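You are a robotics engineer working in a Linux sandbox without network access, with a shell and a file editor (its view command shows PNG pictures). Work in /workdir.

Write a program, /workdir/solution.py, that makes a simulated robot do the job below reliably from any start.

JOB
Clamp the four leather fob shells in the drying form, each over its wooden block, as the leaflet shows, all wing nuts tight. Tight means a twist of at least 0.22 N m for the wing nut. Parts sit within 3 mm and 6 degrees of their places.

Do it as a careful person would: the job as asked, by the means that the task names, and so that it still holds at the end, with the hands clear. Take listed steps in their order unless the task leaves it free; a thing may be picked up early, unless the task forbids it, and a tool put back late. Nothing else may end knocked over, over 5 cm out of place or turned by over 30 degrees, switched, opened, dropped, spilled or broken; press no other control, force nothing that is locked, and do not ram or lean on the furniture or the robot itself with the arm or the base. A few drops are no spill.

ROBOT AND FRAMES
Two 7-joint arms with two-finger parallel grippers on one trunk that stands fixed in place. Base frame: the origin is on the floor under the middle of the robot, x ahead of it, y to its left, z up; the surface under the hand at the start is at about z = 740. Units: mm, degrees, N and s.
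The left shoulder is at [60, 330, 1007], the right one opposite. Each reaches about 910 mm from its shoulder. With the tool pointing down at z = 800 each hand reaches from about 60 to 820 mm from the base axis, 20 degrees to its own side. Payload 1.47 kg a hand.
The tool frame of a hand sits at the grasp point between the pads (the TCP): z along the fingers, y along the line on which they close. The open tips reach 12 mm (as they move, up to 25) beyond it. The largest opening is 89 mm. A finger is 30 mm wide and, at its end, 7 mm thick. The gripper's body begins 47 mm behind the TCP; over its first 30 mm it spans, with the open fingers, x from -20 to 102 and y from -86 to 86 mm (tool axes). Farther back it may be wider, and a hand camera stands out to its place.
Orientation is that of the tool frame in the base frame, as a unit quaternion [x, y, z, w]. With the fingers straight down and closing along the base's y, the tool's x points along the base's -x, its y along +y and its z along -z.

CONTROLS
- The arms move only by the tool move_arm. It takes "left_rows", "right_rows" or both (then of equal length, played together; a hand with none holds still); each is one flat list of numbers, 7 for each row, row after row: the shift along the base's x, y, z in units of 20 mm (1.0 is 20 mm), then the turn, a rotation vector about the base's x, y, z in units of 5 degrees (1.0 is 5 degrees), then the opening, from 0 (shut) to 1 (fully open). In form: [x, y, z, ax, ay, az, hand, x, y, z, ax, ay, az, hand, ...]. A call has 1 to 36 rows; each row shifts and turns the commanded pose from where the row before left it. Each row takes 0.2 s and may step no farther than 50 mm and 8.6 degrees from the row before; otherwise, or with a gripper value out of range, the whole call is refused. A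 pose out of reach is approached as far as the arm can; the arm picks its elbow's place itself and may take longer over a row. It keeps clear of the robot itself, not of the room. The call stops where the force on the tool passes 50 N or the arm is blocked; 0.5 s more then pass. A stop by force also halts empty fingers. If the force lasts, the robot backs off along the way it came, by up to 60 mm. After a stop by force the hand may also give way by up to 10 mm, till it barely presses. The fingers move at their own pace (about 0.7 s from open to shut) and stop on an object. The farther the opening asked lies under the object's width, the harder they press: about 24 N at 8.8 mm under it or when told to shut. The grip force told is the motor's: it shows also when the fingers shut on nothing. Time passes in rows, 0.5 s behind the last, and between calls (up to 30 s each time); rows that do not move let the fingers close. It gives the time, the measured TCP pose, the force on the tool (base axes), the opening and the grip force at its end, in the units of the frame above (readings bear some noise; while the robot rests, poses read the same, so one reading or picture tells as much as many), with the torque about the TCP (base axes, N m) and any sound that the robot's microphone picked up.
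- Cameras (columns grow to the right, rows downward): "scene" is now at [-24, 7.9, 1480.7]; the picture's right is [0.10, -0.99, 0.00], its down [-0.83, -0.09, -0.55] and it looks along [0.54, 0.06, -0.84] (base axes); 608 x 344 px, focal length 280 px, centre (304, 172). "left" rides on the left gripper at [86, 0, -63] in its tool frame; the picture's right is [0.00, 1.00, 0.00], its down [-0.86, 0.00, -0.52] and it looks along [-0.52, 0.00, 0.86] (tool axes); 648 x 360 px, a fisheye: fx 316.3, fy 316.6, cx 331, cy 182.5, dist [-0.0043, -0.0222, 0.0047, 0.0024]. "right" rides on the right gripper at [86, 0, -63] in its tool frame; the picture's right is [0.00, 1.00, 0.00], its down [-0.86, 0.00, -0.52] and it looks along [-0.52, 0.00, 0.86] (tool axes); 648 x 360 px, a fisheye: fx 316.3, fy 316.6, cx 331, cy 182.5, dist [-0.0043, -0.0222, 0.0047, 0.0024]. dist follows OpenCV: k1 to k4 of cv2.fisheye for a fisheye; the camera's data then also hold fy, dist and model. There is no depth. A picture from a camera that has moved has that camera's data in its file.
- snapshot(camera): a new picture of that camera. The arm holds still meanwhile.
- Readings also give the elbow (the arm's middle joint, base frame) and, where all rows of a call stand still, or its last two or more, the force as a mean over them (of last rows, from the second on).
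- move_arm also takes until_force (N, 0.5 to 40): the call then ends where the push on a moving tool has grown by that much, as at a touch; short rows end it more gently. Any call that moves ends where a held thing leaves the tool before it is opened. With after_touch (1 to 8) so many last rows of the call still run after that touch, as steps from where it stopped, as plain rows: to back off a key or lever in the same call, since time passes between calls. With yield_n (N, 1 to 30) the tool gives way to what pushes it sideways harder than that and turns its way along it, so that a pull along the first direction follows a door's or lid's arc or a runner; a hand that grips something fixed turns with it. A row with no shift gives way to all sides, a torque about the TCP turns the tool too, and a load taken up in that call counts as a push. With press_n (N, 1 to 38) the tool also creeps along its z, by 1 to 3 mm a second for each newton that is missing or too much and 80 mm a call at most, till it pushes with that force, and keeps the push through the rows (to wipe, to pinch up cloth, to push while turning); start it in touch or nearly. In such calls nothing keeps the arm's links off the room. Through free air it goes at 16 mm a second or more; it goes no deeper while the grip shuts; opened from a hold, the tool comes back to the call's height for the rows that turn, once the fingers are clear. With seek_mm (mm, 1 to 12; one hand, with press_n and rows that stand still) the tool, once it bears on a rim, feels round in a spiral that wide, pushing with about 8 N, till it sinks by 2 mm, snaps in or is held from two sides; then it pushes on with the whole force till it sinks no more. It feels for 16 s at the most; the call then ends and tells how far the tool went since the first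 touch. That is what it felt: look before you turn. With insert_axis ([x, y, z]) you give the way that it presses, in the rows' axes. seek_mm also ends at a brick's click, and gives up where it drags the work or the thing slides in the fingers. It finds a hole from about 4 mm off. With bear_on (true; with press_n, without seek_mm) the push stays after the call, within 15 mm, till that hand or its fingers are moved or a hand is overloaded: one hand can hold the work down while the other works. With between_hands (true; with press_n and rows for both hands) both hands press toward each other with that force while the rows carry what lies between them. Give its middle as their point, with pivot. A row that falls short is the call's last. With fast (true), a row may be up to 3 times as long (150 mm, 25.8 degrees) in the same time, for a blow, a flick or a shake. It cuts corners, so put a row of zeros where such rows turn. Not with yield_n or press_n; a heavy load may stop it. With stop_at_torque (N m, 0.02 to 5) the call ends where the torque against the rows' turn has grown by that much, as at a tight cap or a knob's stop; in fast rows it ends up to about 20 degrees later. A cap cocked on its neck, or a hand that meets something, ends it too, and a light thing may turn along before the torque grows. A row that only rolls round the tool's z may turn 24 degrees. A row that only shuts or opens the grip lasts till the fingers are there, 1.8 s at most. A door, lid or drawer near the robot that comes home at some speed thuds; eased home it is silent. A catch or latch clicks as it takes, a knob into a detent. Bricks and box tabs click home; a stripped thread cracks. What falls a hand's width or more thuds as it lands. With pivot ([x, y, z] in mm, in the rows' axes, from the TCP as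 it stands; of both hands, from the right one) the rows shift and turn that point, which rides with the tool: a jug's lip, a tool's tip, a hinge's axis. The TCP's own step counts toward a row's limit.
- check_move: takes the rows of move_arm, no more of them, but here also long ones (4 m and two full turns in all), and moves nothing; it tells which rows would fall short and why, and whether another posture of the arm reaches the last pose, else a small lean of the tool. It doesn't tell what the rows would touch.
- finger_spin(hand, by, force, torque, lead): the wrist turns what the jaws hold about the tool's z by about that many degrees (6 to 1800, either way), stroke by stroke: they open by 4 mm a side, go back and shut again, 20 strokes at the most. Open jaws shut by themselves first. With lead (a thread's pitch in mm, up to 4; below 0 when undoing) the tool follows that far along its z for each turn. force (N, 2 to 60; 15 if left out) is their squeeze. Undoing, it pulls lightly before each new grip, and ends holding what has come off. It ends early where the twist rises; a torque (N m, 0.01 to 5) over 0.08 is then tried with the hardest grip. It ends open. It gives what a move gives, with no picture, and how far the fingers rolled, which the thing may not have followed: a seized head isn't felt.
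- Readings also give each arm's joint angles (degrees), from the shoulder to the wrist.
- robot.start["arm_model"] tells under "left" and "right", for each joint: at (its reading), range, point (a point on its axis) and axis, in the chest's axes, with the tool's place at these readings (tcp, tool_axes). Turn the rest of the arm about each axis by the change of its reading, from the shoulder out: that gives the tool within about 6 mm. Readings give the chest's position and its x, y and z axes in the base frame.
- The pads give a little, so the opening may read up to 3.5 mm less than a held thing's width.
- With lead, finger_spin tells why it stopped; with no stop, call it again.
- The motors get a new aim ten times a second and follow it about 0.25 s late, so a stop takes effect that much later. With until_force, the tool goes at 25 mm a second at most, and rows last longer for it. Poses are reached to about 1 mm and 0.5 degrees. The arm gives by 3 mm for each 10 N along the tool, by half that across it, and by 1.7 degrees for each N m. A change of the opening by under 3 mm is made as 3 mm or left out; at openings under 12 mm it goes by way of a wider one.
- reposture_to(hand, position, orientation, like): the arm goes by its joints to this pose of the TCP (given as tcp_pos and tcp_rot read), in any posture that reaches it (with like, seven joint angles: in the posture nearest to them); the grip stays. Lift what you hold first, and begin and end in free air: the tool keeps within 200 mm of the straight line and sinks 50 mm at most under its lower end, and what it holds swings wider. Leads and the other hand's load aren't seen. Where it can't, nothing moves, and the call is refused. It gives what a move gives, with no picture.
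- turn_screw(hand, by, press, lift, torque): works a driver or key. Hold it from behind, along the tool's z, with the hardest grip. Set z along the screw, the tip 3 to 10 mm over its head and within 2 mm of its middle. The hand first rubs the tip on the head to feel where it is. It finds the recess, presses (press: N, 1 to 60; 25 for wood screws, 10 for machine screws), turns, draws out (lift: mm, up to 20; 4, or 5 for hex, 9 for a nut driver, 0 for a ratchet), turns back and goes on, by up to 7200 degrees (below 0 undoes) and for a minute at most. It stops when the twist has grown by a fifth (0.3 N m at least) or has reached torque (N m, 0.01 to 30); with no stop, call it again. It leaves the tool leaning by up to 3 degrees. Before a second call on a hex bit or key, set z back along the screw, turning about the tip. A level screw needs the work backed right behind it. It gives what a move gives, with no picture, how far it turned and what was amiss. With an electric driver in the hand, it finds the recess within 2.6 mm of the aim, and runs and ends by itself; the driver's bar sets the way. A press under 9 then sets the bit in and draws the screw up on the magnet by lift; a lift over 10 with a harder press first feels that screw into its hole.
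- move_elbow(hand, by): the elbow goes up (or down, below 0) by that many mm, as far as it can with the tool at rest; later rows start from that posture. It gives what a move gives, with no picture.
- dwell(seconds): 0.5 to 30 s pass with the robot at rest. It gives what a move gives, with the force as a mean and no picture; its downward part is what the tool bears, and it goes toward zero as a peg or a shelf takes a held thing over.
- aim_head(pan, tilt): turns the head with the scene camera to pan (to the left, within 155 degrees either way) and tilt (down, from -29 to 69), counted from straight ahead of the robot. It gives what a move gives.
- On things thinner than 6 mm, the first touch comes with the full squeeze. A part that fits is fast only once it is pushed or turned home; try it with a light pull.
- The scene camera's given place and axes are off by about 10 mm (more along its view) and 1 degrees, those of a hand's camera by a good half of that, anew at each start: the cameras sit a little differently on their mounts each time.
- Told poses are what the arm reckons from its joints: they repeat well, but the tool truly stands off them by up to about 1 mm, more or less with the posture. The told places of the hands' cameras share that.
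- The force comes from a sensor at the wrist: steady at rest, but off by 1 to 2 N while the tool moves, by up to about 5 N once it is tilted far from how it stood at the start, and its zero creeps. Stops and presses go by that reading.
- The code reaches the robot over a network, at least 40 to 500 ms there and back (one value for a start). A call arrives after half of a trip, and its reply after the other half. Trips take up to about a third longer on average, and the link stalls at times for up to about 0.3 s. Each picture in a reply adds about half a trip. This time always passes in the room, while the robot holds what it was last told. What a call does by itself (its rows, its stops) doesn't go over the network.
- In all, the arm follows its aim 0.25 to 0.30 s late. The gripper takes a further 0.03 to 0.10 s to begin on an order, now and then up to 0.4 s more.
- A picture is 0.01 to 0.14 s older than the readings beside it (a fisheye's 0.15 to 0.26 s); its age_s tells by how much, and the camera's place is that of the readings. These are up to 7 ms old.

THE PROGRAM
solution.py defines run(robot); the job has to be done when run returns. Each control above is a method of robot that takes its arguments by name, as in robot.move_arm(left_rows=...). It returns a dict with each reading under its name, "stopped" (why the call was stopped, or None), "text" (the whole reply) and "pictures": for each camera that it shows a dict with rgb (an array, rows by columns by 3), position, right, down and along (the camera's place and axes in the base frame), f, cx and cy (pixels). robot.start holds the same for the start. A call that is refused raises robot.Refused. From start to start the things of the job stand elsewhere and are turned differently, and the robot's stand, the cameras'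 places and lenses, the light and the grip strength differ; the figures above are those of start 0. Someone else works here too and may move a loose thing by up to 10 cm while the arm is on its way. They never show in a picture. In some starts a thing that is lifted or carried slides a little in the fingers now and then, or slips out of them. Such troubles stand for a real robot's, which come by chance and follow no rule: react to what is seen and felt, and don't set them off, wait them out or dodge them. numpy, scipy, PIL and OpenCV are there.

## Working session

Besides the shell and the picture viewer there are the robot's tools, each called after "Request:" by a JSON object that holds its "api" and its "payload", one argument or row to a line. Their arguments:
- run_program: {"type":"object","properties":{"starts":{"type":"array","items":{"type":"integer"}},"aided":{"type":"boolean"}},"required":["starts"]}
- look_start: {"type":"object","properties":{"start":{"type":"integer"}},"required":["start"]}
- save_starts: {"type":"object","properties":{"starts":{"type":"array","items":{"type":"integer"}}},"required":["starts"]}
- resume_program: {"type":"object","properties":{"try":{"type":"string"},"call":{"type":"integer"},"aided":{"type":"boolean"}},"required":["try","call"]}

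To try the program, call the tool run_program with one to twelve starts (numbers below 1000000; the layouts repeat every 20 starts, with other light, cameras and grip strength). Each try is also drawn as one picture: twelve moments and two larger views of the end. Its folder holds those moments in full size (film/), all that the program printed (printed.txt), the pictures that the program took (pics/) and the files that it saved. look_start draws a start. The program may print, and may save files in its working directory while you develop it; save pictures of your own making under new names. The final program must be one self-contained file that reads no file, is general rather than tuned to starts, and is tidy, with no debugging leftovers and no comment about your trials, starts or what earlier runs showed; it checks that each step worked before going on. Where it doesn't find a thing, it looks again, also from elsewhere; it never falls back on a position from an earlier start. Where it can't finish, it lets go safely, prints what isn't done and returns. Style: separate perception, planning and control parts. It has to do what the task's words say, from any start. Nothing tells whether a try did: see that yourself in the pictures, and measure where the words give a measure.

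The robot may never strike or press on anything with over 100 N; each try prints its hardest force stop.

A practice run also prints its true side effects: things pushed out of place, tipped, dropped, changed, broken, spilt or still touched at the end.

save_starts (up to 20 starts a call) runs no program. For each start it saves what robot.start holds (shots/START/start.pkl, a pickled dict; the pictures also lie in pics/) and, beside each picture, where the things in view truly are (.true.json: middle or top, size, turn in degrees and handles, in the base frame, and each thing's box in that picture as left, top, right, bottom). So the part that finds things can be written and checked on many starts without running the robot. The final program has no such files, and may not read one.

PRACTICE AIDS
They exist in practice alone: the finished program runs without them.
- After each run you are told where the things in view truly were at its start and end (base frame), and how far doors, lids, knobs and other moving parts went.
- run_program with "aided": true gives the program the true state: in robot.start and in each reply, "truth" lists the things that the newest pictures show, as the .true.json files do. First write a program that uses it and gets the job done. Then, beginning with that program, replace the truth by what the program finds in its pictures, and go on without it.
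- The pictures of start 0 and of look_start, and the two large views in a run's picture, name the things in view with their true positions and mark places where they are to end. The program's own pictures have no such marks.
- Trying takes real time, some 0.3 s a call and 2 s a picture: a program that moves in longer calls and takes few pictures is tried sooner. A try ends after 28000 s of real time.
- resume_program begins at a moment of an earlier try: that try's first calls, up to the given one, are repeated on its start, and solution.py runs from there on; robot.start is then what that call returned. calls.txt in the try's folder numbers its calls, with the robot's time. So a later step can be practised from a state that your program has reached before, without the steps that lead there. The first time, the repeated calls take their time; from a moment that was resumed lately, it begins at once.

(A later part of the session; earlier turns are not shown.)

```bash
cd /workdir && cat src/d_planning.py
```

```text
# ======================================================================================
# Planning: where there is room, how a part is held, and the way there
# ======================================================================================

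SIDES = {"left": 1, "right": -1}
OTHER = {"left": "right", "right": "left"}
SHOULDER = {side: np.array([60.0, 330.0 * sign, 1007.0]) for side, sign in SIDES.items()}
UPPER_ARM, FOREARM, WRIST_OFFSET, HAND_LENGTH, PEDESTAL_RADIUS = 297.7, 351.2, 76.0, 247.0, 85.0
WRIST_POINTS = box((-45, 45), (-45, 45), (-62, 0), 45)
FINGERS_DOWN = np.diag([1.0, -1.0, -1.0])
WALL_HEIGHT = 2000.0
UPRIGHT = 35  # A part that is tilted less than this stands on its foot.
LEAN_RANGE = (-20, 85)
DETOUR = 60.0  # The cost of putting a part down to take it anew.
MOST_HELD_UP = 8.0  # Fingers that are stopped farther than this from their aim do not get the part.
ROW_SHIFT, ROW_TURN = 45.0, 8.0


def hand_pose(place, facing, lean=0.0):
    """Fingers down, with the camera on the side `facing`. A lean swings the fingers to that side."""
    return pose(place, turn(Z, facing) @ FINGERS_DOWN @ turn(Y, lean))


def facing_of(tool):
    return azimuth(tool[:3, 1]) + 90


def bearing(side, place):
    return azimuth(np.asarray(place)[:2] - SHOULDER[side][:2])


def twist_of(side, tool):
    """How far the hand is turned from facing away from its shoulder."""
    return wrap(facing_of(tool) - bearing(side, tool[:3, 3]))


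def posture(side, tool):
    """With the elbow up: how near the arm is to its limits of reach, bend and roll (1 is at them), and its wrist."""
    along = tool[:3, 2]
    root = tool[:3, 3] - HAND_LENGTH * along - SHOULDER[side]
    offset = unit(root * (1, 1, 0))
    for _ in range(4):
        wrist = root - WRIST_OFFSET * offset
        stretch = norm(wrist)
        cosine = (FOREARM ** 2 + stretch ** 2 - UPPER_ARM ** 2) / (2 * FOREARM * stretch)
        slope = np.arcsin(wrist[2] / stretch) - np.arccos(min(cosine, 1)) - np.radians(12.75)
        forearm = unit(wrist * (1, 1, 0)) * np.cos(slope) + Z * np.sin(slope)
        offset = unit(forearm - along * (forearm @ along))
    bend, roll = angle_between(forearm, along), azimuth(offset @ tool[:3, :3]) * SIDES[side]
    loads = [(stretch - 560) / 78, (220 - stretch) / 95, (45 - bend) / 27, (roll - 90) / 78, (-roll - 90) / 62]
    return np.maximum(loads, 0), SHOULDER[side] + wrist


@dataclass
class Hold:
    """A part between the fingers: its pose in the tool frame, its width there, and where it lay."""

    shape: Shape
    grip: np.ndarray
    width: float
    origin: np.ndarray

    def tool_for(self, T):
        return T @ inverse(self.grip)

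    @property
    def points(self):
        return carry(self.grip, box(*zip(self.shape.points.min(0), self.shape.points.max(0)), 10))

    @property
    def depth(self):
        """How far the fingertips reach past the part's nearest point."""
        return fingertip(self.width) - carry(self.grip, self.shape.points)[:, 2].min()

    @property
    def upright(self):
        """Whether the part stands about upright when the fingers point down."""
        return angle_between(self.grip[:3, 2], -Z) < UPRIGHT

    def put_down_leans(self):
        """Leans of the hand at which the part, let go, ends upright, or else on its side, or else as it is.

        Yields the detours that are then needed in all, and the leans with their costs.
        """
        up = self.grip[:3, 2]
        righting = (np.degrees(np.arctan2(up[0], -up[2])) + 110) % 360 - 110
        for detours, (best_tilt, slack) in enumerate(filter(None, [(0, self.shape.topple), self.shape.on_side]), 1):
            wanted = righting - best_tilt
            leans = np.unique(np.clip(wanted - np.linspace(0, slack, 5), *LEAN_RANGE))
            leans = [(lean, 8 * ((wanted - lean) / slack) ** 2) for lean in leans if abs(wanted - lean) < slack + 0.1]
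            if leans and abs(up[1]) < 0.5:
                yield detours, leans
        yield 3, [(0.0, 0.0)]


class World:
    """What is known of the table and the things on it."""

    def __init__(self):
        self.table = TABLE_HEIGHT
        self.grid = Grid((-150, -1100), (1400, 1100), 3.0)
        self.ground = np.full((self.grid.rows, self.grid.columns), UNKNOWN_HEIGHT, np.float32)
        self.walls = np.zeros_like(self.ground)
        self.fences = []  # A point and the outward normal of each wall.
        self.corners = self.base = self.leaflet = None
        self.parking = {}  # For each side, where its hand waits while the other one works.
        self.loose = []  # Sightings of the parts that are yet to be fitted.
        self.fitted = {}  # For each filled place, its part's pose in the base's frame.

    def open_places(self, shape):
        return [place for place in PLACES if place.shape is shape and place not in self.fitted]

    def fitted_things(self):
        return [(place.shape, self.base @ T) for place, T in self.fitted.items()]

    def things(self, without=None):
        large = [(shape, T) for shape, T in ((BASE, self.base), (LEAFLET, self.leaflet)) if T is not None]
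        return large + self.fitted_things() + [(s.shape, s.pose) for s in self.loose if s is not without]

    def fence_in(self, corners):
        """Take all beyond the table's sides and far edge for a wall, and mark the arms' pedestals."""
        self.corners, self.walls = corners.astype(np.float32), np.zeros_like(self.ground)
        normals = edge_normals(corners)
        normals *= np.sign(((corners - corners.mean(0)) * normals).sum(1, keepdims=True))
        self.fences = [(corner, normal) for corner, normal in zip(corners, normals) if normal[0] > normals[:, 0].min()]
        places = self.grid.all_places(0)[..., :2]
        self.walls[self.wall_distance(places) < 10] = WALL_HEIGHT
        for shoulder in SHOULDER.values():
            self.walls[np.linalg.norm(places - shoulder[:2], axis=2) < PEDESTAL_RADIUS] = WALL_HEIGHT

    def wall_distance(self, places):
        return np.min([(corner - places) @ normal for corner, normal in self.fences], axis=0, initial=np.inf)

    def map_ground(self, view):
        heights, known = ground_heights(view, self.grid, self.table, self.things())
        sight = self.grid.all_places(self.table) - view.eye
        known &= np.linalg.norm(sight[..., :2], axis=2) < -1.7 * sight[..., 2]
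        self.ground[known] = heights[known]

    def note(self, sightings):
        """Take in newly seen loose parts. Of two accounts of one spot, the clearer stays."""
        self.loose = distinct([part for part in sightings if self.may_be_loose(part)] + self.loose)

    def may_be_loose(self, part):
        """Whether the part is on the table, and is neither a fitted one nor lies where a stud stands."""
        fitted = [part.centre - shape.centre(T) for shape, T in self.fitted_things() if shape is part.shape]
        stud_distance = np.linalg.norm(carry(inverse(self.base), part.centre)[:2] - STUDS, axis=1).min()
        return (cv2.pointPolygonTest(self.corners, part.centre[:2].tolist(), True) > -15
                and not any(norm(offset[:2]) < 8 and offset[2] < 6 for offset in fitted)
                and (stud_distance > 9 or tilt(part.pose) < UPRIGHT))

    def forget(self, part):
        self.loose = [s for s in self.loose if s is not part]

    def vacate(self, part):
        """Note that a loose part has been picked up, which leaves the ground under it bare."""
        self.forget(part)
        height = BOARD_HEIGHT * (part.shape.bottom(part.pose) > self.table + BOARD_HEIGHT / 2)
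        bare = np.zeros_like(self.ground)
        fill_hull(bare, self.grid.pixels(carry(part.pose, part.shape.points)), 1)
        self.ground[bare > 0] = height

    def over_form(self, point):
        return np.all(np.abs(carry(inverse(self.base), point)[:2]) < BASE.points.max(0)[:2])

    @property
    def form_top(self):
        """The middle of the base's top face, or of the frame's once that is on."""
        return self.base[:3, 3] + Z * FRAME_TOP * (STEPS["frame"][0] in self.fitted)


class Relief:
    """The heights of all that a hand might meet: `close` for the fingers, `wide` with a margin all round."""

    def __init__(self, world, without=None):
        self.world, self.grid = world, world.grid
        things = np.zeros_like(world.ground)
        bodies = [carry(T, body) for shape, T in world.things(without) for body in shape.bodies]
        for body in sorted(bodies, key=lambda points: points[:, 2].max()):
            fill_hull(things, self.grid.pixels(body), float(body[:, 2].max() - world.table))
        boards = np.minimum(world.ground, BOARD_HEIGHT)
        self.close = world.table + np.maximum(cv2.dilate(things, round_kernel(3)), boards)
        self.wide = world.table + cv2.dilate(np.maximum.reduce([things, world.ground, world.walls]), round_kernel(7))

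    def heights_under(self, points, heights):
        cells = np.clip(np.round(self.grid.pixels(points)).astype(int), 0, (self.grid.columns - 1, self.grid.rows - 1))
        return heights[cells[..., 1], cells[..., 0]]

    def room(self, points, heights):
        return (points[:, 2] - self.heights_under(points, heights)).min()

    def arm_room(self, tool, wrist, more_points=np.zeros((0, 3))):
        points = np.vstack([carry(tool, HAND_POINTS), carry(tool, more_points), wrist + WRIST_POINTS])
        return self.room(points, self.wide)

    def crowds(self, side, tool, wrist):
        """Whether the hand comes near the other arm, which is parked over the line from its shoulder to its hand."""
        other = OTHER[side]
        parked = np.linspace(SHOULDER[other], self.world.parking[other][:3, 3], 10)[:, None, :2]
        hand = np.array([tool[:3, 3], carry(tool, (0, 0, -HAND_LENGTH)), wrist])[:, :2]
        distances = np.linalg.norm(parked - hand, axis=2)
        return distances.min() < 220 or distances[0, 0] < 280 or SIDES[side] * tool[1, 3] < -230

    def cost(self, side, tool):
        """How awkward the pose is for the arm; infinite if it is out of reach or there is no room for the hand."""
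        loads, wrist = posture(side, tool)
        room = self.arm_room(tool, wrist) if loads.max() <= 1 and not self.crowds(side, tool, wrist) else -1
        elbow_room = self.world.wall_distance(wrist[:2])
        strain = loads.sum() + 20 * np.sum(loads ** 5)
        return strain + max(25 - room, 0) / 3 + max(220 - elbow_room, 0) / 12 if room >= 0 else np.inf

    def free_spots(self, radius, spacing=14):
        """Places on the mat with nothing within the radius."""
        distance = cv2.distanceTransform((self.wide <= self.world.table).astype(np.uint8), cv2.DIST_L2, 3)
        rows, columns = np.nonzero(distance[::spacing, ::spacing] * self.grid.cell > radius)
        return self.grid.places(np.c_[columns, rows] * spacing)


def cheapest(options):
    """Of tuples that begin with a cost, the cheapest that is possible, or None."""
    return min((option for option in options if option[0] < np.inf), key=lambda option: option[0], default=None)


def rows_between(a, b):
    step = difference(b, a)
    return int(np.ceil(max(norm(step[:3]) / ROW_SHIFT, norm(step[3:]) / ROW_TURN)))


def blend(side, start, goal):
    """Poses from start to goal that keep off the shoulder and never wind the wrist through its limit."""
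    ends = (start, goal)
    twists = np.array([twist_of(side, T) for T in ends])
    leans = np.array([to_rotvec(hand_pose(0, facing_of(T))[:3, :3].T @ T[:3, :3]) for T in ends])
    inner = min(280, *(norm(T[:2, 3] - SHOULDER[side][:2]) for T in ends))
    turned = abs(twists[1] - twists[0] + wrap(bearing(side, goal[:3, 3]) - bearing(side, start[:3, 3])))
    count = max(rows_between(start, goal), int(np.hypot(turned, norm(leans[1] - leans[0])) / ROW_TURN + 1))
    poses = []
    for share in np.linspace(0, 1, count + 1):
        weights = np.array([1 - share, share])
        place = weights @ [start[:3, 3], goal[:3, 3]]
        outward = (place - SHOULDER[side]) * (1, 1, 0)
        place += unit(outward) * max(inner - norm(outward), 0)
        poses.append(hand_pose(place, bearing(side, place) + weights @ twists) @ pose(0, from_rotvec(weights @ leans)))
    return poses


def drawn_in(side, tool, by):
    """The pose with the fingers straight down, nearer to the shoulder by that much."""
    outward = (tool[:3, 3] - SHOULDER[side]) * (1, 1, 0)
    return hand_pose(tool[:3, 3] - unit(outward) * min(by, norm(outward) - 280), facing_of(tool))


def route(side, start, goal, carried, relief, margin=15.0):
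    """Poses that take the tool and the carried points up, across and down again."""
    allowed = max(1.05, *(posture(side, T)[0].max() for T in (start, goal)))
    ceiling = max(start[2, 3], goal[2, 3], relief.world.table + 260)
    options = []
    for by in (None, 0, 120, 260):
        stations = [start, goal] if by is None else [start, drawn_in(side, start, by), drawn_in(side, goal, by), goal]
        way = [T for a, b in zip(stations, stations[1:]) for T in blend(side, a, b)]
        needs = np.array([T[2, 3] + margin - relief.arm_room(T, posture(side, T)[1], carried) for T in way])
        level = needs[needs <= ceiling].max(initial=0)
        way = [shifted(T, Z * max(level - T[2, 3], 0)) for T in way]
        faults = np.sum(needs > ceiling) + sum(posture(side, T)[0].max() > allowed for T in way)
        options.append((100 * faults + len(way) + level / 20, way))
    way = cheapest(options)[1]
    rise = way[:1] * 2 if rows_between(start, way[0]) and way[0][2, 3] > start[2, 3] + 2 else []
    descent = [way[-1], goal] if way[-1][2, 3] > goal[2, 3] + 2 else [goal]
    return rise + way[1:-1] + (way[-1:] if len(descent) > 1 else []) + descent


def parking(side, relief):
    """A pose that leaves the form and the scene camera's view free."""
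    headings = SIDES[side] * np.arange(25, -6, -10)
    poses = [hand_pose((*(SHOULDER[side] + 350 * heading_vector(h))[:2], 980), h) for h in headings]
    beside = box((-60, 60), (-130, 130), (0, 0), 20)
    return next((T for T in poses if relief.room(carry(T, beside), relief.wide) > 0), poses[-1])


def clear_of_table(side, tool, world):
    """A pose over all things, from which the arm can swing to its parking place."""
    heading = min(bearing(side, tool[:3, 3]), bearing(side, world.parking[side][:3, 3]), key=lambda h: SIDES[side] * h)
    place = SHOULDER[side] + np.clip(norm((tool[:3, 3] - SHOULDER[side])[:2]), 380, 520) * heading_vector(heading)
    return hand_pose((*place[:2], world.table + 190), heading + twist_of(side, tool))


def aimed(target, distance, facing, lean):
    """The tool's pose when its camera looks at the target from that distance."""
    camera = hand_pose(0, facing, lean) @ CAMERA_MOUNT
    return hand_pose(np.asarray(target) - camera[:3, 3] - distance * camera[:3, 2], facing, lean)


def viewpoint(side, relief, target, distance, facing, lean=0.0):
    """Cost and pose for a look at the target, as near to the facing and lean as is easy, or None."""
    options = []
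    for turned, leaned in itertools.product(range(-180, 180, 30), (0, 15, -15, 30, 45)):
        tool = aimed(target, distance, facing + turned, lean + leaned)
        fingers_free = relief.room(carry(tool, finger_points(FULL_GAP)), relief.wide) > 10
        options.append((relief.cost(side, tool) + abs(turned) / 20 + abs(leaned) / 4 if fingers_free else np.inf, tool))
    return cheapest(options)


def side_step(side, relief, tool, distance=75.0):
    """A pose beside this one for a second look."""
    steps = [tool[:3, :3] @ direction * (1, 1, 0) for direction in (Y, -Y, (Y - X) / 1.4, (-Y - X) / 1.4)]
    poses = [shifted(tool, distance * step) for step in steps]
    return (cheapest((relief.cost(side, T) + k / 2, T) for k, T in enumerate(poses)) or (0, tool))[1]


@dataclass
class Grasp:
    side: str
    tool: np.ndarray
    hold: Hold
    opening: float
    cost: float
    cramped: float  # The share of the cost that comes from things under the fingers.
    detours: int = 0


@dataclass
class Drag:
    """A slide of a part under the tips of the shut fingers."""

    side: str
    tool: np.ndarray
    shift: np.ndarray
    cramped: float  # As that of the grasp which it makes possible.


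def pinch(part, approach, height, ahead, lean):
    """The tool's pose and the part's width, for fingers that go along the approach's z to a height over the foot."""
    local = carry(inverse(approach) @ part.pose, part.shape.points)
    depth = local[:, 2].max() - height
    between = local[(np.abs(local[:, 0] - ahead) < 15) & (local[:, 2] < depth), 1]
    width, middle = np.ptp(between), (between.min() + between.max()) / 2
    tip = pose((ahead, middle, depth - 5 * abs(np.sin(np.radians(lean)))), turn(Y, lean))
    return approach @ tip @ pose((10 * np.sign(lean), 0, -fingertip(width))), width


def holds(part):
    """Cost, tool pose and width for each way to take the part so that it sits firmly between the pads."""
    shape, T = part.shape, part.pose
    standing = tilt(T) < (10 if shape is WASHER else UPRIGHT)
    if shape in (FRAME, WASHER):
        styles = [(0, 0, 0), (0, 25, 14), (0, -18, 14)] if shape is WASHER else [(0, 0, 0)]
    elif standing:
        styles = [(0, 0, 0), (0.35, 0, 10), (-0.35, 0, 10), (0, 25, 14), (0, -18, 14)]
    else:
        styles = [(0.8 if tilt(T) < 135 else 0, 0, 0), (0.4, -30, 18), (0, 0, 14), (0, 25, 14)]
    closings = [(T[:3, :3] @ heading_vector(heading), cost) for heading, cost in shape.closings]
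    if shape in (NUT, WASHER) and not standing:
        closings = [(unit(T[:3, 0] * (1, 1, 0) if shape is NUT else np.cross(Z, T[:3, 2])), 0)]
    choices = list(itertools.product(closings, styles))
    if shape is not WASHER and UPRIGHT <= tilt(T) < 135:
        along_axis = (unit(T[:3, 2] * (1, 1, 0)), 10)
        choices += [(along_axis, style) for style in ([(0, 0, 0)] if shape is NUT else styles)]
    height = shape.grip_height + FLANGE * (shape.dome is not None) if standing else 0.5
    for ((across, cost), (offset, lean, more)), sign in itertools.product(choices, (1, -1)):
        if abs(across[2]) < 0.6:
            down = -T[:3, 2] if standing else unit(across * across[2] - Z)
            axes = np.column_stack([np.cross(sign * across, down), sign * across, down])
            approach = pose(carry(T, shape.waist if standing else shape.middle), axes)
            length = np.ptp(carry(T, shape.points) @ axes[:, 0])
            yield cost + more, *pinch(part, approach, height, offset * length / 2, lean)


def plan_placing(side, hold, place, relief, bias=lambda side, tool: 0):
    """Cost and pose in the base's frame for putting the held part straight into its place, or None."""
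    if not hold.upright:
        return None
    tools = [hold.tool_for(relief.world.base @ T) for T in place.poses()]
    return cheapest((relief.cost(side, tool) + bias(side, tool), T) for tool, T in zip(tools, place.poses()))


def stand_off(place, tool):
    """From where a held part is lined up with its place, so that it hides little of what guides it."""
    behind = 12 * heading_vector(facing_of(tool)) if place.on_stud else 90 * X * (place.shape is FRAME)
    return Z * (place.entry + 20) - behind


def possible_grasps(part, ways, relief, bias):
    """The ways of holding the part that an arm can carry out, cheapest first. The relief leaves the part out."""
    grasps = []
    for (cost, tool, width), side in itertools.product(ways, SIDES):
        cost += relief.cost(side, tool) + bias(side, tool) if width < FULL_GAP - 8 else np.inf
        if cost < np.inf:
            hold = Hold(part.shape, inverse(tool) @ part.pose, width, part.pose)
            openings = np.minimum(width + np.array([16, 12, 8]), FULL_GAP)
            lost = np.maximum([-relief.room(carry(tool, finger_points(gap)), relief.close) for gap in openings], 0)
            cramped = (0, 2, 4) + 0.7 * lost + 4 * np.maximum(lost - 5, 0) + 20 * np.minimum(lost / hold.depth, 1) ** 2
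            cramped += 2 * DETOUR * (lost > MOST_HELD_UP)
            grasps.append(Grasp(side, tool, hold, openings[cramped.argmin()], cost + cramped.min(), cramped.min()))
    return sorted(grasps, key=lambda grasp: grasp.cost)


def plan_grasp(part, place, relief, bias=lambda side, tool: 0):
    """The best way to take the part for this place, or None."""
    best = None
    for grasp in possible_grasps(part, holds(part), relief, bias):
        if best is None or grasp.cost < best.cost:
            placing = plan_placing(grasp.side, grasp.hold, place, relief)
            grasp.detours = 0 if placing else next(grasp.hold.put_down_leans())[0]
            grasp.cost += placing[0] if placing else DETOUR * grasp.detours
            best = grasp if best is None or grasp.cost < best.cost else best
    return best


def plan_drag(part, place, relief, bias):
    """How to slide an awkwardly lying part to where it is more easily taken, or None."""
    points = carry(part.pose, part.shape.points)
    crest = points[points[:, 2] > points[:, 2].max() - 1.5]
    top = np.r_[crest.mean(0)[:2], crest[:, 2].max()]
    core = (points[::5] + part.centre) / 2
    level = min(relief.heights_under(top, relief.close), points[:, 2].min() + 4)
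    ends = []
    for heading, distance in itertools.product(range(0, 360, 15), (20, 32, 45)):
        shift = distance * heading_vector(heading)
        track = relief.heights_under(core + np.linspace(0, shift, 10)[:, None], relief.close) - level
        grasp = track.min() > -BOARD_HEIGHT - 1 and plan_grasp(part.moved(shift), place, relief)
        if grasp:
            ends.append((grasp.cost + distance / 5 + 60 * np.maximum(track, 0).mean(), shift, grasp.cramped))
    for _, shift, cramped in sorted(ends, key=lambda end: end[0])[:6]:
        options = []
        for side, facing, lean in itertools.product(SIDES, range(0, 360, 15), (0, 25, -20)):
            tool = hand_pose(top, facing, lean) @ pose((13 * np.sign(lean), 0, -fingertip(0)))
            way = [shifted(tool, share * shift) for share in (0, 0.5, 1)]
            lost = max(2 - relief.room(carry(T, finger_points(0)), relief.close) for T in way)
            cost = max(relief.cost(side, T) for T in way) + bias(side, tool) if lost < 8 else np.inf
            options.append((cost + 3 * max(lost, 0) + abs(lean) / 3, Drag(side, tool, shift, cramped)))
        if cheapest(options):
            return cheapest(options)[1]
    return None


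def run_up(tool, gap, least, relief):
    """The pose, at least so far back along the fingers, from which they have to feel their way in."""
    starts = [tool @ pose((0, 0, -back)) for back in np.arange(least, least + 45, 3)]
    return next((T for T in starts if relief.room(carry(T, finger_points(gap)), relief.close) > 2), starts[-1])


def settled(shape, T, level):
    """How a part that is let go in this pose comes to lie."""
    up = T[:3, 2]
    lies = Z if tilt(T) < shape.topple + 1 else unit(up * (1, 1, 0)) if shape.on_side and tilt(T) < 135 else -Z
    return shape.resting(swing(up, lies) @ T[:3, :3], level, shape.centre(T))


def put_down_spots(side, tool, hold, relief):
    """Points of free mat within the hand's reach, near to it and to the form; failing that, where the part lay."""
    world, shape = relief.world, hold.shape
    for spare in (22, 8):
        spots = [spot for spot in at_height(relief.free_spots(shape.radius + spare), world.table)
                 if relief.cost(side, hand_pose(spot + 30 * Z, bearing(side, spot))) < np.inf]
        if len(spots) >= 3:
            return sorted(spots, key=lambda spot: norm(spot - tool[:3, 3]) + norm(spot - world.base[:3, 3]))[:40]
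    return spots + [np.r_[shape.centre(hold.origin)[:2], shape.bottom(hold.origin)]]


def plan_put_down(side, tool, hold, place, relief):
    """The tool's pose for setting the held part down, so that it can be taken better, or None."""
    world, shape, fingers = relief.world, hold.shape, finger_points(hold.width)
    spots, plans = put_down_spots(side, tool, hold, relief), []
    for detours, leans in hold.put_down_leans():
        options = []
        for (lean, cost), spot, twist in itertools.product(leans, spots, range(-140, 141, 20)):
            turned = hand_pose(0, bearing(side, spot) + twist, lean) @ hold.grip
            goal = hold.tool_for(shape.resting(turned[:3, :3], spot[2], spot))
            drop = max(spot[2] - carry(goal, fingers)[:, 2].min(), 0)
            if shape is not NUT:  # That one would tumble.
                drop = max(spot[2] + 8 - carry(goal, HAND_POINTS)[:, 2].min(), drop)
            goal = shifted(goal, Z * drop)
            way = (apart(goal, tool) + apart(goal, world.base)) / 150 + abs(twist - twist_of(side, tool)) / 90
            options.append((relief.cost(side, goal) + cost + drop + way, goal))
        for rank, (cost, goal) in enumerate(sorted(options, key=lambda option: option[0])[:120]):
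            if cost == np.inf or (rank > 15 and plans and cheapest(plans)[0] < DETOUR * detours):
                break
            grasp = plan_grasp(Sighting(shape, settled(shape, goal @ hold.grip, world.table)), place, relief)
            plans.append((cost + (grasp.cost if grasp else 5 * DETOUR), goal))
        if plans and cheapest(plans)[0] < DETOUR * detours:
            break
    return cheapest(plans)[1] if plans else None


@dataclass
class NutGrip:
    """A way to hold a wing nut on its stud."""

    facing: float  # Of the hand, from the line of the wings.
    width: float
    height: float  # Of the fingertips over the base.


BY_TIPS = NutGrip(90, WING_SPAN, WASHER_TOP + HUB_HEIGHT)
BY_FLATS = NutGrip(0, WING_THICKNESS + 1, STUD_HEIGHT + 2)


def turning_pose(stud, facing, grip=BY_TIPS):
    """The hand on a wing nut; `stud` is the stud's point in the base's top face."""
    return hand_pose(stud + Z * (grip.height + fingertip(grip.width)), facing)


def plan_strokes(place, relief, bias=lambda side, tool: 0):
    """Cost, side and the facing at which the half turns of a wing nut end, or None."""
    stud = carry(relief.world.base, place.pose[:3, 3] * (1, 1, 0))
    options = []
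    for side, twist in itertools.product(SIDES, range(-150, -29, 20)):
        sweep = [turning_pose(stud, bearing(side, stud) + twist + more) for more in range(0, 181, 20)]
        options.append((max(relief.cost(side, T) for T in sweep) + bias(side, sweep[0]), side, facing_of(sweep[0])))
    return cheapest(options)


def plan_pull(world):
    """How far the base has to come toward the robot so that the hands can work at all of its studs."""
    for distance in range(0, 41, 5):
        moved = copy.copy(world)
        moved.base = shifted(world.base, -X * distance)
        relief = Relief(moved)
        plans = [plan_strokes(place, relief) for place in STEPS["wing nuts"]]
        if all(plan and plan[0] < 6 for plan in plans):
            break
    return distance
```

```bash
cd /workdir && cat src/e_control.py; sed -n 1,330p src/f_job.py
```

```text
# ======================================================================================
# Control: the moves of one arm
# ======================================================================================

STILL = np.zeros(6)
FASTEST_ROLL = 22.5  # Degrees a row.
CONTACT_FORCE = 10.0  # More than the load and the sensor's error can account for.


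class Setback(Exception):
    """A step did not go as planned, but may be tried again."""


class Shortfall(Setback):
    """An arm could not follow its way in the posture that it had."""


class Impasse(Exception):
    """The job cannot go on."""


class Arm:
    """One arm with its hand and camera."""

    def __init__(self, robot, side):
        self.robot, self.side, self.optics = robot, side, Optics()
        self.hold, self.opening = None, FULL_GAP
        self.offset = STILL  # From the told pose to the one that the camera's data give.
        self._read(robot.start)

    def _read(self, reply):
        names = ("tcp_pos", "tcp_rot", "finger_gap", "ft_force", "ft_torque", "elbow")
        place, rotation, self.gap, self.force, self.torque, self.elbow = (reply[f"{self.side}_{n}"] for n in names)
        self.told = pose(place, Rotation.from_quat(rotation).as_matrix())

    @property
    def pose(self):
        return nudged(self.told, self.offset)

    def _call(self, control, **arguments):
        """Tells why the call was stopped, or None."""
        try:
            reply = getattr(self.robot, control)(**arguments)
        except self.robot.Refused as refusal:
            raise Setback(f"the {self.side} arm refused a move: {refusal}") from refusal
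        self._read(reply)
        if self.hold and self.gap < 2:
            name, self.hold = self.hold.shape.name, None
            raise Setback(f"the {name} slipped out of the fingers")
        return reply["stopped"]

    def _play(self, steps, **options):
        opening = min(self.opening / FULL_GAP, 1)
        rows = [float(number) for step in steps for number in (*step[:3] / 20, *step[3:] / 5, opening)]
        return self._call("move_arm", **{self.side + "_rows": rows}, **options)

    @property
    def carried(self):
        """Points of the fingers and of what they hold, in the tool frame."""
        if self.hold:
            return np.vstack([finger_points(self.gap), self.hold.points])
        return np.vstack([finger_points(self.gap), finger_points(self.opening)])

    def reposture(self, goal):
        """Go to a pose that faces away from the shoulder, with the elbow up and the wrist unwound."""
        shoulder_turn = -SIDES[self.side] * bearing(self.side, goal[:3, 3])
        self._call("reposture_to", hand=self.side, position=goal[:3, 3].tolist(),
                   orientation=Rotation.from_matrix(goal[:3, :3]).as_quat().tolist(),
                   like=[shoulder_turn, -14, 0, 129, 0, 65, 0])

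    def raise_elbow(self):
        """Bring the elbow back over the arm if it has wandered aside, where it costs reach and might meet a wall."""
        wrist = posture(self.side, self.pose)[1] - SHOULDER[self.side]
        if abs((self.elbow - SHOULDER[self.side]) @ unit(np.cross(Z, wrist))) > 55:
            self._call("move_elbow", hand=self.side, by=150)

    def follow(self, poses, within=3.0):
        """Go through the poses in free air, and come to rest within so many mm and degrees of the last."""
        for _ in range(3):
            steps = []
            for start, goal in zip([self.pose] + poses, poses):
                count = max(rows_between(start, goal), 1)
                steps += [difference(goal, start) / count] * count
            for leg in np.array_split(steps + [STILL], len(steps) // 14 + 1):
                stopped = self._play(leg)
                if norm(self.force) > CONTACT_FORCE:
                    raise Setback(f"the {self.side} hand met something on its way")
                if len(leg) > 5:
                    self.raise_elbow()
                if stopped:
                    raise (Shortfall if "blocked" in stopped else Setback)(f"the {self.side} arm was {stopped}")
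            poses = poses[-1:]
            miss = np.linalg.norm(difference(poses[0], self.pose).reshape(2, 3), axis=1).max()
            if miss < within or miss > 25:
                break
        if miss > within + 2:
            raise Shortfall(f"the {self.side} arm fell short")

    def rise(self, height):
        start = self.pose
        self.follow([shifted(start, Z * up) for up in np.linspace(0, height, int(height / 15) + 2)[1:]], within=10)

    def feel(self, goal, force):
        """Go slowly to the goal. Tells whether a touch ended the move first."""
        step = difference(goal, self.pose)
        count = min(int(max(norm(step[:3]), norm(step[3:])) / 3 + 1), 36)
        return self._play([step / count] * count, until_force=force) is not None

    def bear_down(self, force, **options):
        self._play([STILL] * 2, press_n=force, insert_axis=[0, 0, -1], **options)

    def wipe(self, shift, force):
        """Go sideways while bearing down."""
        count = int(norm(shift) / 3 + 1)
        self._play([STILL] * 3 + [np.r_[shift / count, 0, 0, 0]] * count, press_n=force, insert_axis=[0, 0, -1])

    def grip(self, width):
        """Close the fingers on something of this width, or fail."""
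        self.open(0)
        if abs(self.gap - width) > 4.5:
            raise Setback(f"the fingers closed to {self.gap:.0f} mm, not {width:.0f} mm")

    def open(self, gap):
        self.hold, self.opening = None, gap
        self._play([STILL])

    def roll(self, degrees, pace=FASTEST_ROLL, sink=0.0, **options):
        """Turn about the upright tool's axis. Tells whether the move was stopped."""
        count = int(np.clip(np.ceil(abs(degrees) / pace), 1, 36))
        axis = -self.pose[:3, 2]
        return self._play([np.r_[-sink * Z, degrees * axis] / count] * count, **options) is not None

    def strain(self, degrees):
        """Turn a little against what is held, and rest. Gives the torque about the upright axis."""
        self._play([np.r_[0, 0, 0, -degrees * self.pose[:3, 2]], STILL, STILL])
        return self.torque[2]

    def look(self):
        view = View(self.robot.snapshot(camera=self.side)["pictures"][self.side], self.optics, self.gap)
        self.offset = difference(view.tool, self.told)
        return view


# ======================================================================================
# The job
# ======================================================================================

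FRAME_PLACE, NUT_PLACES = STEPS["frame"][0], STEPS["wing nuts"]
SNUG, TIGHT = 0.12, 0.37  # N m. Each nut is taken well past the 0.22 asked for, as its neighbours relieve it.
NUT_STIFFNESS, GRIP_STIFFNESS = 0.011, 0.06  # N m gained in a degree while a seated nut turns, and while it stands.
SLACK = 0.8  # Left under each wing nut until all four are on, since one alone would lever the frame up.
THREADED = STUD_HEIGHT - LEAD_IN - 2.5  # A wing nut lower than this cannot come off its stud.
ATTEMPTS = 24


class Workplace:
    """Moves the arms about the table, and keeps what is known of it up to date."""

    def __init__(self, robot):
        self.robot, self.world, self.head = robot, World(), Optics()
        self.arms = {side: Arm(robot, side) for side in SIDES}
        self.arm = None  # The arm that is out over the table. The other one is parked.
        self.doubts = []  # Points at which a sighting came to nothing.

    def use(self, side):
        if self.arm and self.arm.side != side:
            self.park()
        self.arm = self.arms[side]
        return self.arm

    def move(self, goal, within):
        arm = self.arm
        arm.follow(route(arm.side, arm.pose, goal, arm.carried, Relief(self.world)), within)

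    def park(self):
        """Take the arm out of the way. It swings by its joints, which keeps its elbow off a wall beside the table."""
        arm, goal = self.arm, self.world.parking[self.arm.side]
        if rows_between(arm.pose, goal) > 1:
            retry(lambda: self.move(clear_of_table(arm.side, arm.pose, self.world), 15), 3)
            try:
                arm.reposture(goal)
            except Setback:
                self.move(goal, 15)

    def travel(self, goal, within=3.0):
        try:
            self.move(goal, within)
        except Shortfall:
            self.park()
            self.move(goal, within)

    def effort(self, side, tool):
        """The cost of getting a hand to this pose."""
        if side == self.arm.side:
            return abs(twist_of(side, tool) - twist_of(side, self.arm.pose)) / 90
        return np.inf if self.arm.hold else 4.0

    def look_at(self, target, distance, lean, facing=None, sides=tuple(SIDES)):
        """A view of the target from the hand that gets there most easily."""
        relief, options = Relief(self.world), []
        for side in sides:
            wanted = facing_of(self.arms[side].pose) if facing is None else facing
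            cost, tool = viewpoint(side, relief, target, distance, wanted, lean) or (np.inf, None)
            options.append((cost + self.effort(side, tool) if tool is not None else cost, side, tool))
        if not cheapest(options):
            raise Setback("no hand can look there")
        _, side, tool = cheapest(options)
        arm = self.use(side)
        arm.opening = arm.opening if arm.hold else FULL_GAP
        self.travel(tool, within=15)
        return arm.look()

    def set_up(self):
        world = self.world
        corners = table_corners(View(self.robot.start["pictures"]["scene"], self.head), world.grid, world.table)
        if corners is not None:
            world.fence_in(corners)
        self.stow()
        self.overlook()
        self.stow()
        for side in ("right", "left"):
            self.use(side)
            retry(self.calibrate, 3)
            retry(self.locate_form, 3)
            for aside in (150, 300, 450):
                self.survey(carry(world.base, (-SIDES[side] * aside, -60, 0)), SMALL_PARTS, any_side=False)

    def stow(self):
        """Choose where the hands wait, as far as the walls are known, and bring both there."""
        for side, arm in self.arms.items():
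            self.world.parking[side] = parking(side, Relief(self.world))
            arm.reposture(self.world.parking[side])

    def overlook(self):
        """Find the table, the frame, the base and the leaflet with the head's camera."""
        world = self.world
        for pan, tilt_down in ((0, 52), (15, 45), (-15, 45), (0, 62), (0, 38)):
            self.robot.aim_head(pan=pan, tilt=tilt_down)
            view = View(self.robot.snapshot(camera="scene")["pictures"]["scene"], self.head)
            middle = (500, 0, world.table)
            frame = find_large(FRAME, view, middle, 450)
            base = frame and find_large(BASE, view, middle, 450, [(FRAME, frame.pose)])
            leaflet = base and find_large(LEAFLET, view, base.pose[:3, 3] + (250, 0, -BASE_THICKNESS), 350,
                                          [(FRAME, frame.pose), (BASE, base.pose)], (-40, 41), (25, 25, 3, 0.1, 1, 6))
            if leaflet:
                world.loose = [frame]
                world.leaflet = level_pose(*leaflet.pose[:2, 3], world.table, azimuth(leaflet.pose[:3, 0]))
                world.base = BASE.twin_nearest(base.pose, level_pose(0, 0, 0, -90))
                world.fence_in(table_corners(view, world.grid, world.table))
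                world.map_ground(view)
                return
        raise Impasse("the drying form, its frame and the leaflet were not all found")

    def calibrate(self):
        """Learn how the hand's camera sits from four views of the frame, and the frame's height from a touch."""
        arm, world = self.arm, self.world
        arm.optics.correction = np.eye(4)
        frame = next(part for part in world.loose if part.shape is FRAME)
        views, seen = [], []
        for twist, lean, along in ((-100, 10, 0), (-30, -5, 70), (40, 25, -70), (110, 5, 0)):
            target = carry(frame.pose, (along, 0, FRAME_THICKNESS))
            views.append(self.look_at(target, 215, lean, bearing(arm.side, target) + twist, [arm.side]))
            found = find_large(FRAME, views[-1], (*frame.pose[:2, 3], world.table), 130, spread=(20, 20, 5, 1, 1, 6))
            if found is None:
                raise Setback("the frame was not seen")
            seen.append(found.pose)
            frame.pose = level_pose(*found.pose[:2, 3], world.table, azimuth(found.pose[:3, 0]))
        frame.pose = calibrate(views, seen, frame.pose, 3.0).pose
        world.table = self.touch(frame.pose) - FRAME_THICKNESS
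        result = calibrate(views, [frame.pose] * 4, shifted(frame.pose, Z * (world.table - frame.pose[2, 3])), 0.02)
        if result.quality < 0.6:
            raise Setback("the views of the frame do not agree")
        frame.pose = result.pose

    def touch(self, frame):
        """The height of the frame's top, felt with shut fingers at its nearer end."""
        arm = self.arm
        spot = min(carry(frame, [(x, 0, FRAME_THICKNESS) for x in (-101, 101)]),
                   key=lambda point: abs(norm((point - SHOULDER[arm.side])[:2]) - 450))
        tool = hand_pose(spot + Z * fingertip(0), bearing(arm.side, spot) + 60)
        arm.opening = 0
        self.travel(shifted(tool, 14 * Z))
        if not arm.feel(shifted(tool, -8 * Z), 4):
            raise Setback("the frame was not felt")
        arm.bear_down(4)
        height = arm.pose[2, 3] - fingertip(0)
        arm.rise(20)
        return height

    def held_covers(self):
        hold = self.arm.hold
        return [(hold.shape, self.arm.pose @ hold.grip)] if hold else []

    def stud_covers(self, shape):
        """A washer is the one part of which the studs hide much."""
        return [(FITTINGS, self.world.base)] if shape is WASHER else []

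    def track_form(self, view, span=0):
        """Bring the form's pose up to date from a close view, or from a full one if it may have moved by a span.

        Tells whether it was seen.
        """
        world = self.world
        framed = FRAME_PLACE in world.fitted
        shape, local = (FRAME, world.fitted[FRAME_PLACE]) if framed else (BASE, np.eye(4))
        covers = self.held_covers() + [(s, T) for s, T in world.fitted_things() if not framed or s in (WASHER, NUT)]
        guess = shifted(world.base, Z * (world.table + BASE_THICKNESS - world.base[2, 3])) @ local
        seen = fit(shape, guess, [view], (3, 3, 0.3, 0.01, 0.01, 1.5), covers=covers)
        if seen.quality < 0.7 and span:
            foot = (*guess[:2, 3], shape.bottom(guess))
            found = find_large(shape, view, foot, span, self.held_covers(), spread=(20, 20, 0.3, 0.01, 0.01, 6))
            seen = found and fit(shape, shape.twin_nearest(found.pose, guess), [view], (3, 3, 0.3, 0.01, 0.01, 1.5),
                                 covers=self.held_covers())
        if seen and seen.quality >= 0.5:
            world.base = (seen.pose if span else tempered(seen, guess, view, covers)) @ inverse(local)
            return True
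        return False

    def locate_form(self):
        """Look down on the whole form and at the leaflet behind it."""
        world = self.world
        for distance in (260, 340):
            view = self.look_at(world.base[:3, 3], distance, 15, sides=[self.arm.side])
            if self.track_form(view, span=140):
                world.leaflet = refit_leaflet(world.leaflet, view, self.held_covers() + [(BASE, world.base)])
                if not self.arm.hold:
                    world.map_ground(view)
                return view
        raise Setback("the form was not seen")

    def survey(self, target, shapes, any_side=True, distance=320):
        """Look for loose parts round the target, on the table and on the form."""
        world = self.world
        outward = np.copysign(90, target[1] - world.base[1, 3])
        try:
            view = self.look_at((*target[:2], world.table), distance, 18, facing=outward)
        except Setback:
            return
        large = [(shape, T) for shape, T in world.things() if shape in (BASE, FRAME, LEAFLET)]
        world.note(spot(shapes, view, (*target[:2], world.table + BOARD_HEIGHT / 2), 0.75 * distance, large, any_side))
        if any_side and norm(target[:2] - world.base[:2, 3]) < 200:
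            covers = [(FITTINGS, world.base), (LEAFLET, world.leaflet)]
            found = spot(shapes, view, world.form_top, 140, covers, on_table=False)
            world.note([part for part in found if world.over_form(part.centre)])
        world.map_ground(view)

    def find(self, place, near):
        """A loose part for the place. The table is looked over, from `near` outward, until enough of them are known."""
        world, shape = self.world, place.shape
        wanted = len(world.open_places(shape))
        targets = [carry(world.base, (x, y, 0)) for x in range(-500, 501, 200) for y in (-200, 0, 200)]
        for target in sorted(targets + [world.base[:3, 3]], key=lambda point: norm((point - near)[:2])):
            if sum(part.shape is shape and self.credence(part) > 0.57 for part in world.loose) >= wanted:
                break
            self.survey(target, [shape])
        parts = [part for part in world.loose if part.shape is shape]
        if not parts:
            raise Impasse(f"no {shape.name} was found")

        def remoteness(part):
            way = -500 if apart(part.pose, world.base @ place.pose) < 10 else apart(part.pose, world.base)
            return way + 3000 * max(0.7 - self.credence(part), 0) + 50 * self.doubts_about(part)

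        return min(parts, key=remoteness)

    def doubts_about(self, part):
        return sum(norm((point - part.centre)[:2]) < 20 for point in self.doubts)

    def credence(self, part):
        return part.merit - 0.06 * self.doubts_about(part)


def retry(step, attempts):
    for left in reversed(range(attempts)):
        try:
            return step()
        except Setback:
            if not left:
                raise


class Job(Workplace):
    """The steps of the leaflet, each one checked."""

    def __init__(self, robot):
        super().__init__(robot)
        self.tried = []  # For each drag and each failed grasp, where the part lay and the tool's pose.
        self.tight = set()

    def do(self):
        self.set_up()
        retry(self.draw_base_near, 3)
        for step in ("blocks", "shells", "frame", "washers"):
            self.complete(STEPS[step])
        for place in NUT_PLACES:
            self.install(place)
        self.tighten()

    def complete(self, places):
        """Fill the places, and look them over."""
        for _ in range(3):
            for place in places:
                self.install(place)
            view = retry(self.locate_form, 3)
            if all([self.confirm(place, view) for place in places]):
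                return
        raise Impasse(f"one {places[0].shape.name} does not stay in its place")

    def draw_base_near(self):
        """Where a stud is out of reach, take the base by two pins and slide it toward the robot."""
        world, distance = self.world, plan_pull(self.world)
        if distance < 10:
            return
        pins = [carry(SEATS[k][1], (x, 0, 0)) for k, x in ((0, -PIN_OFFSET["oval"]), (3, PIN_OFFSET["square"]))]
        span = norm(pins[0] - pins[1]) + 2 * PIN_RADIUS
        self.locate_form()
        tool = world.base @ hand_pose(np.mean(pins, axis=0) + Z * (3 + fingertip(span)), 90)
        arm = self.use(min(SIDES, key=lambda side: Relief(world).cost(side, tool) + self.effort(side, tool)))
        arm.opening = span + 9
        try:
            self.travel(shifted(tool, 14 * Z))
            arm.feel(tool, 5)
            arm.grip(span)
            arm.feel(shifted(arm.pose, -X * distance), 35)
        finally:
            world.base = shifted(world.base, (arm.pose - tool)[:3, 3] * (1, 1, 0))
            self.let_go()
        self.locate_form()

    def install(self, place):
        """Get a part into the place, trying anew after each setback."""
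        world, near = self.world, self.world.base[:3, 3]
        for _ in range(ATTEMPTS):
            try:
                if place not in world.fitted:
                    self.fetch(self.find(place, near), place)
                if place in world.fitted:
                    if place.shape is NUT and world.fitted[place][2, 3] > WASHER_TOP + 3 * SLACK:
                        self.screw(place, WASHER_TOP + SLACK)
                    return
            except Setback as setback:
                print(f"Trying again, as {setback}.")
                near = self.arm.pose[:3, 3]
                self.recover(place)
        raise Impasse(f"one {place.shape.name} could not be fitted")

    def fetch(self, part, place):
        """Take the part and fit it, or set it down so that it can be taken better."""
        part = self.examine(part, place)
        if part is None:
            return
        for other in self.world.open_places(part.shape):
            home = self.home_of(part, other)
            if home is not None:
                self.world.forget(part)
                self.world.fitted[other] = home
                return
        way = self.choose_way(part, place)
        if isinstance(way, Drag):
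            self.drag(part, way)
            return
        self.take(part, way)
        if way.detours:
            self.put_down(place)
        else:
            self.insert(place)

    def choose_way(self, part, place):
        """A grasp for the part, or a drag first where it lies awkwardly."""
        relief = Relief(self.world, without=part)
        failed = [tool for where, tool in self.tried if norm((where - part.centre)[:2]) < 14]
```

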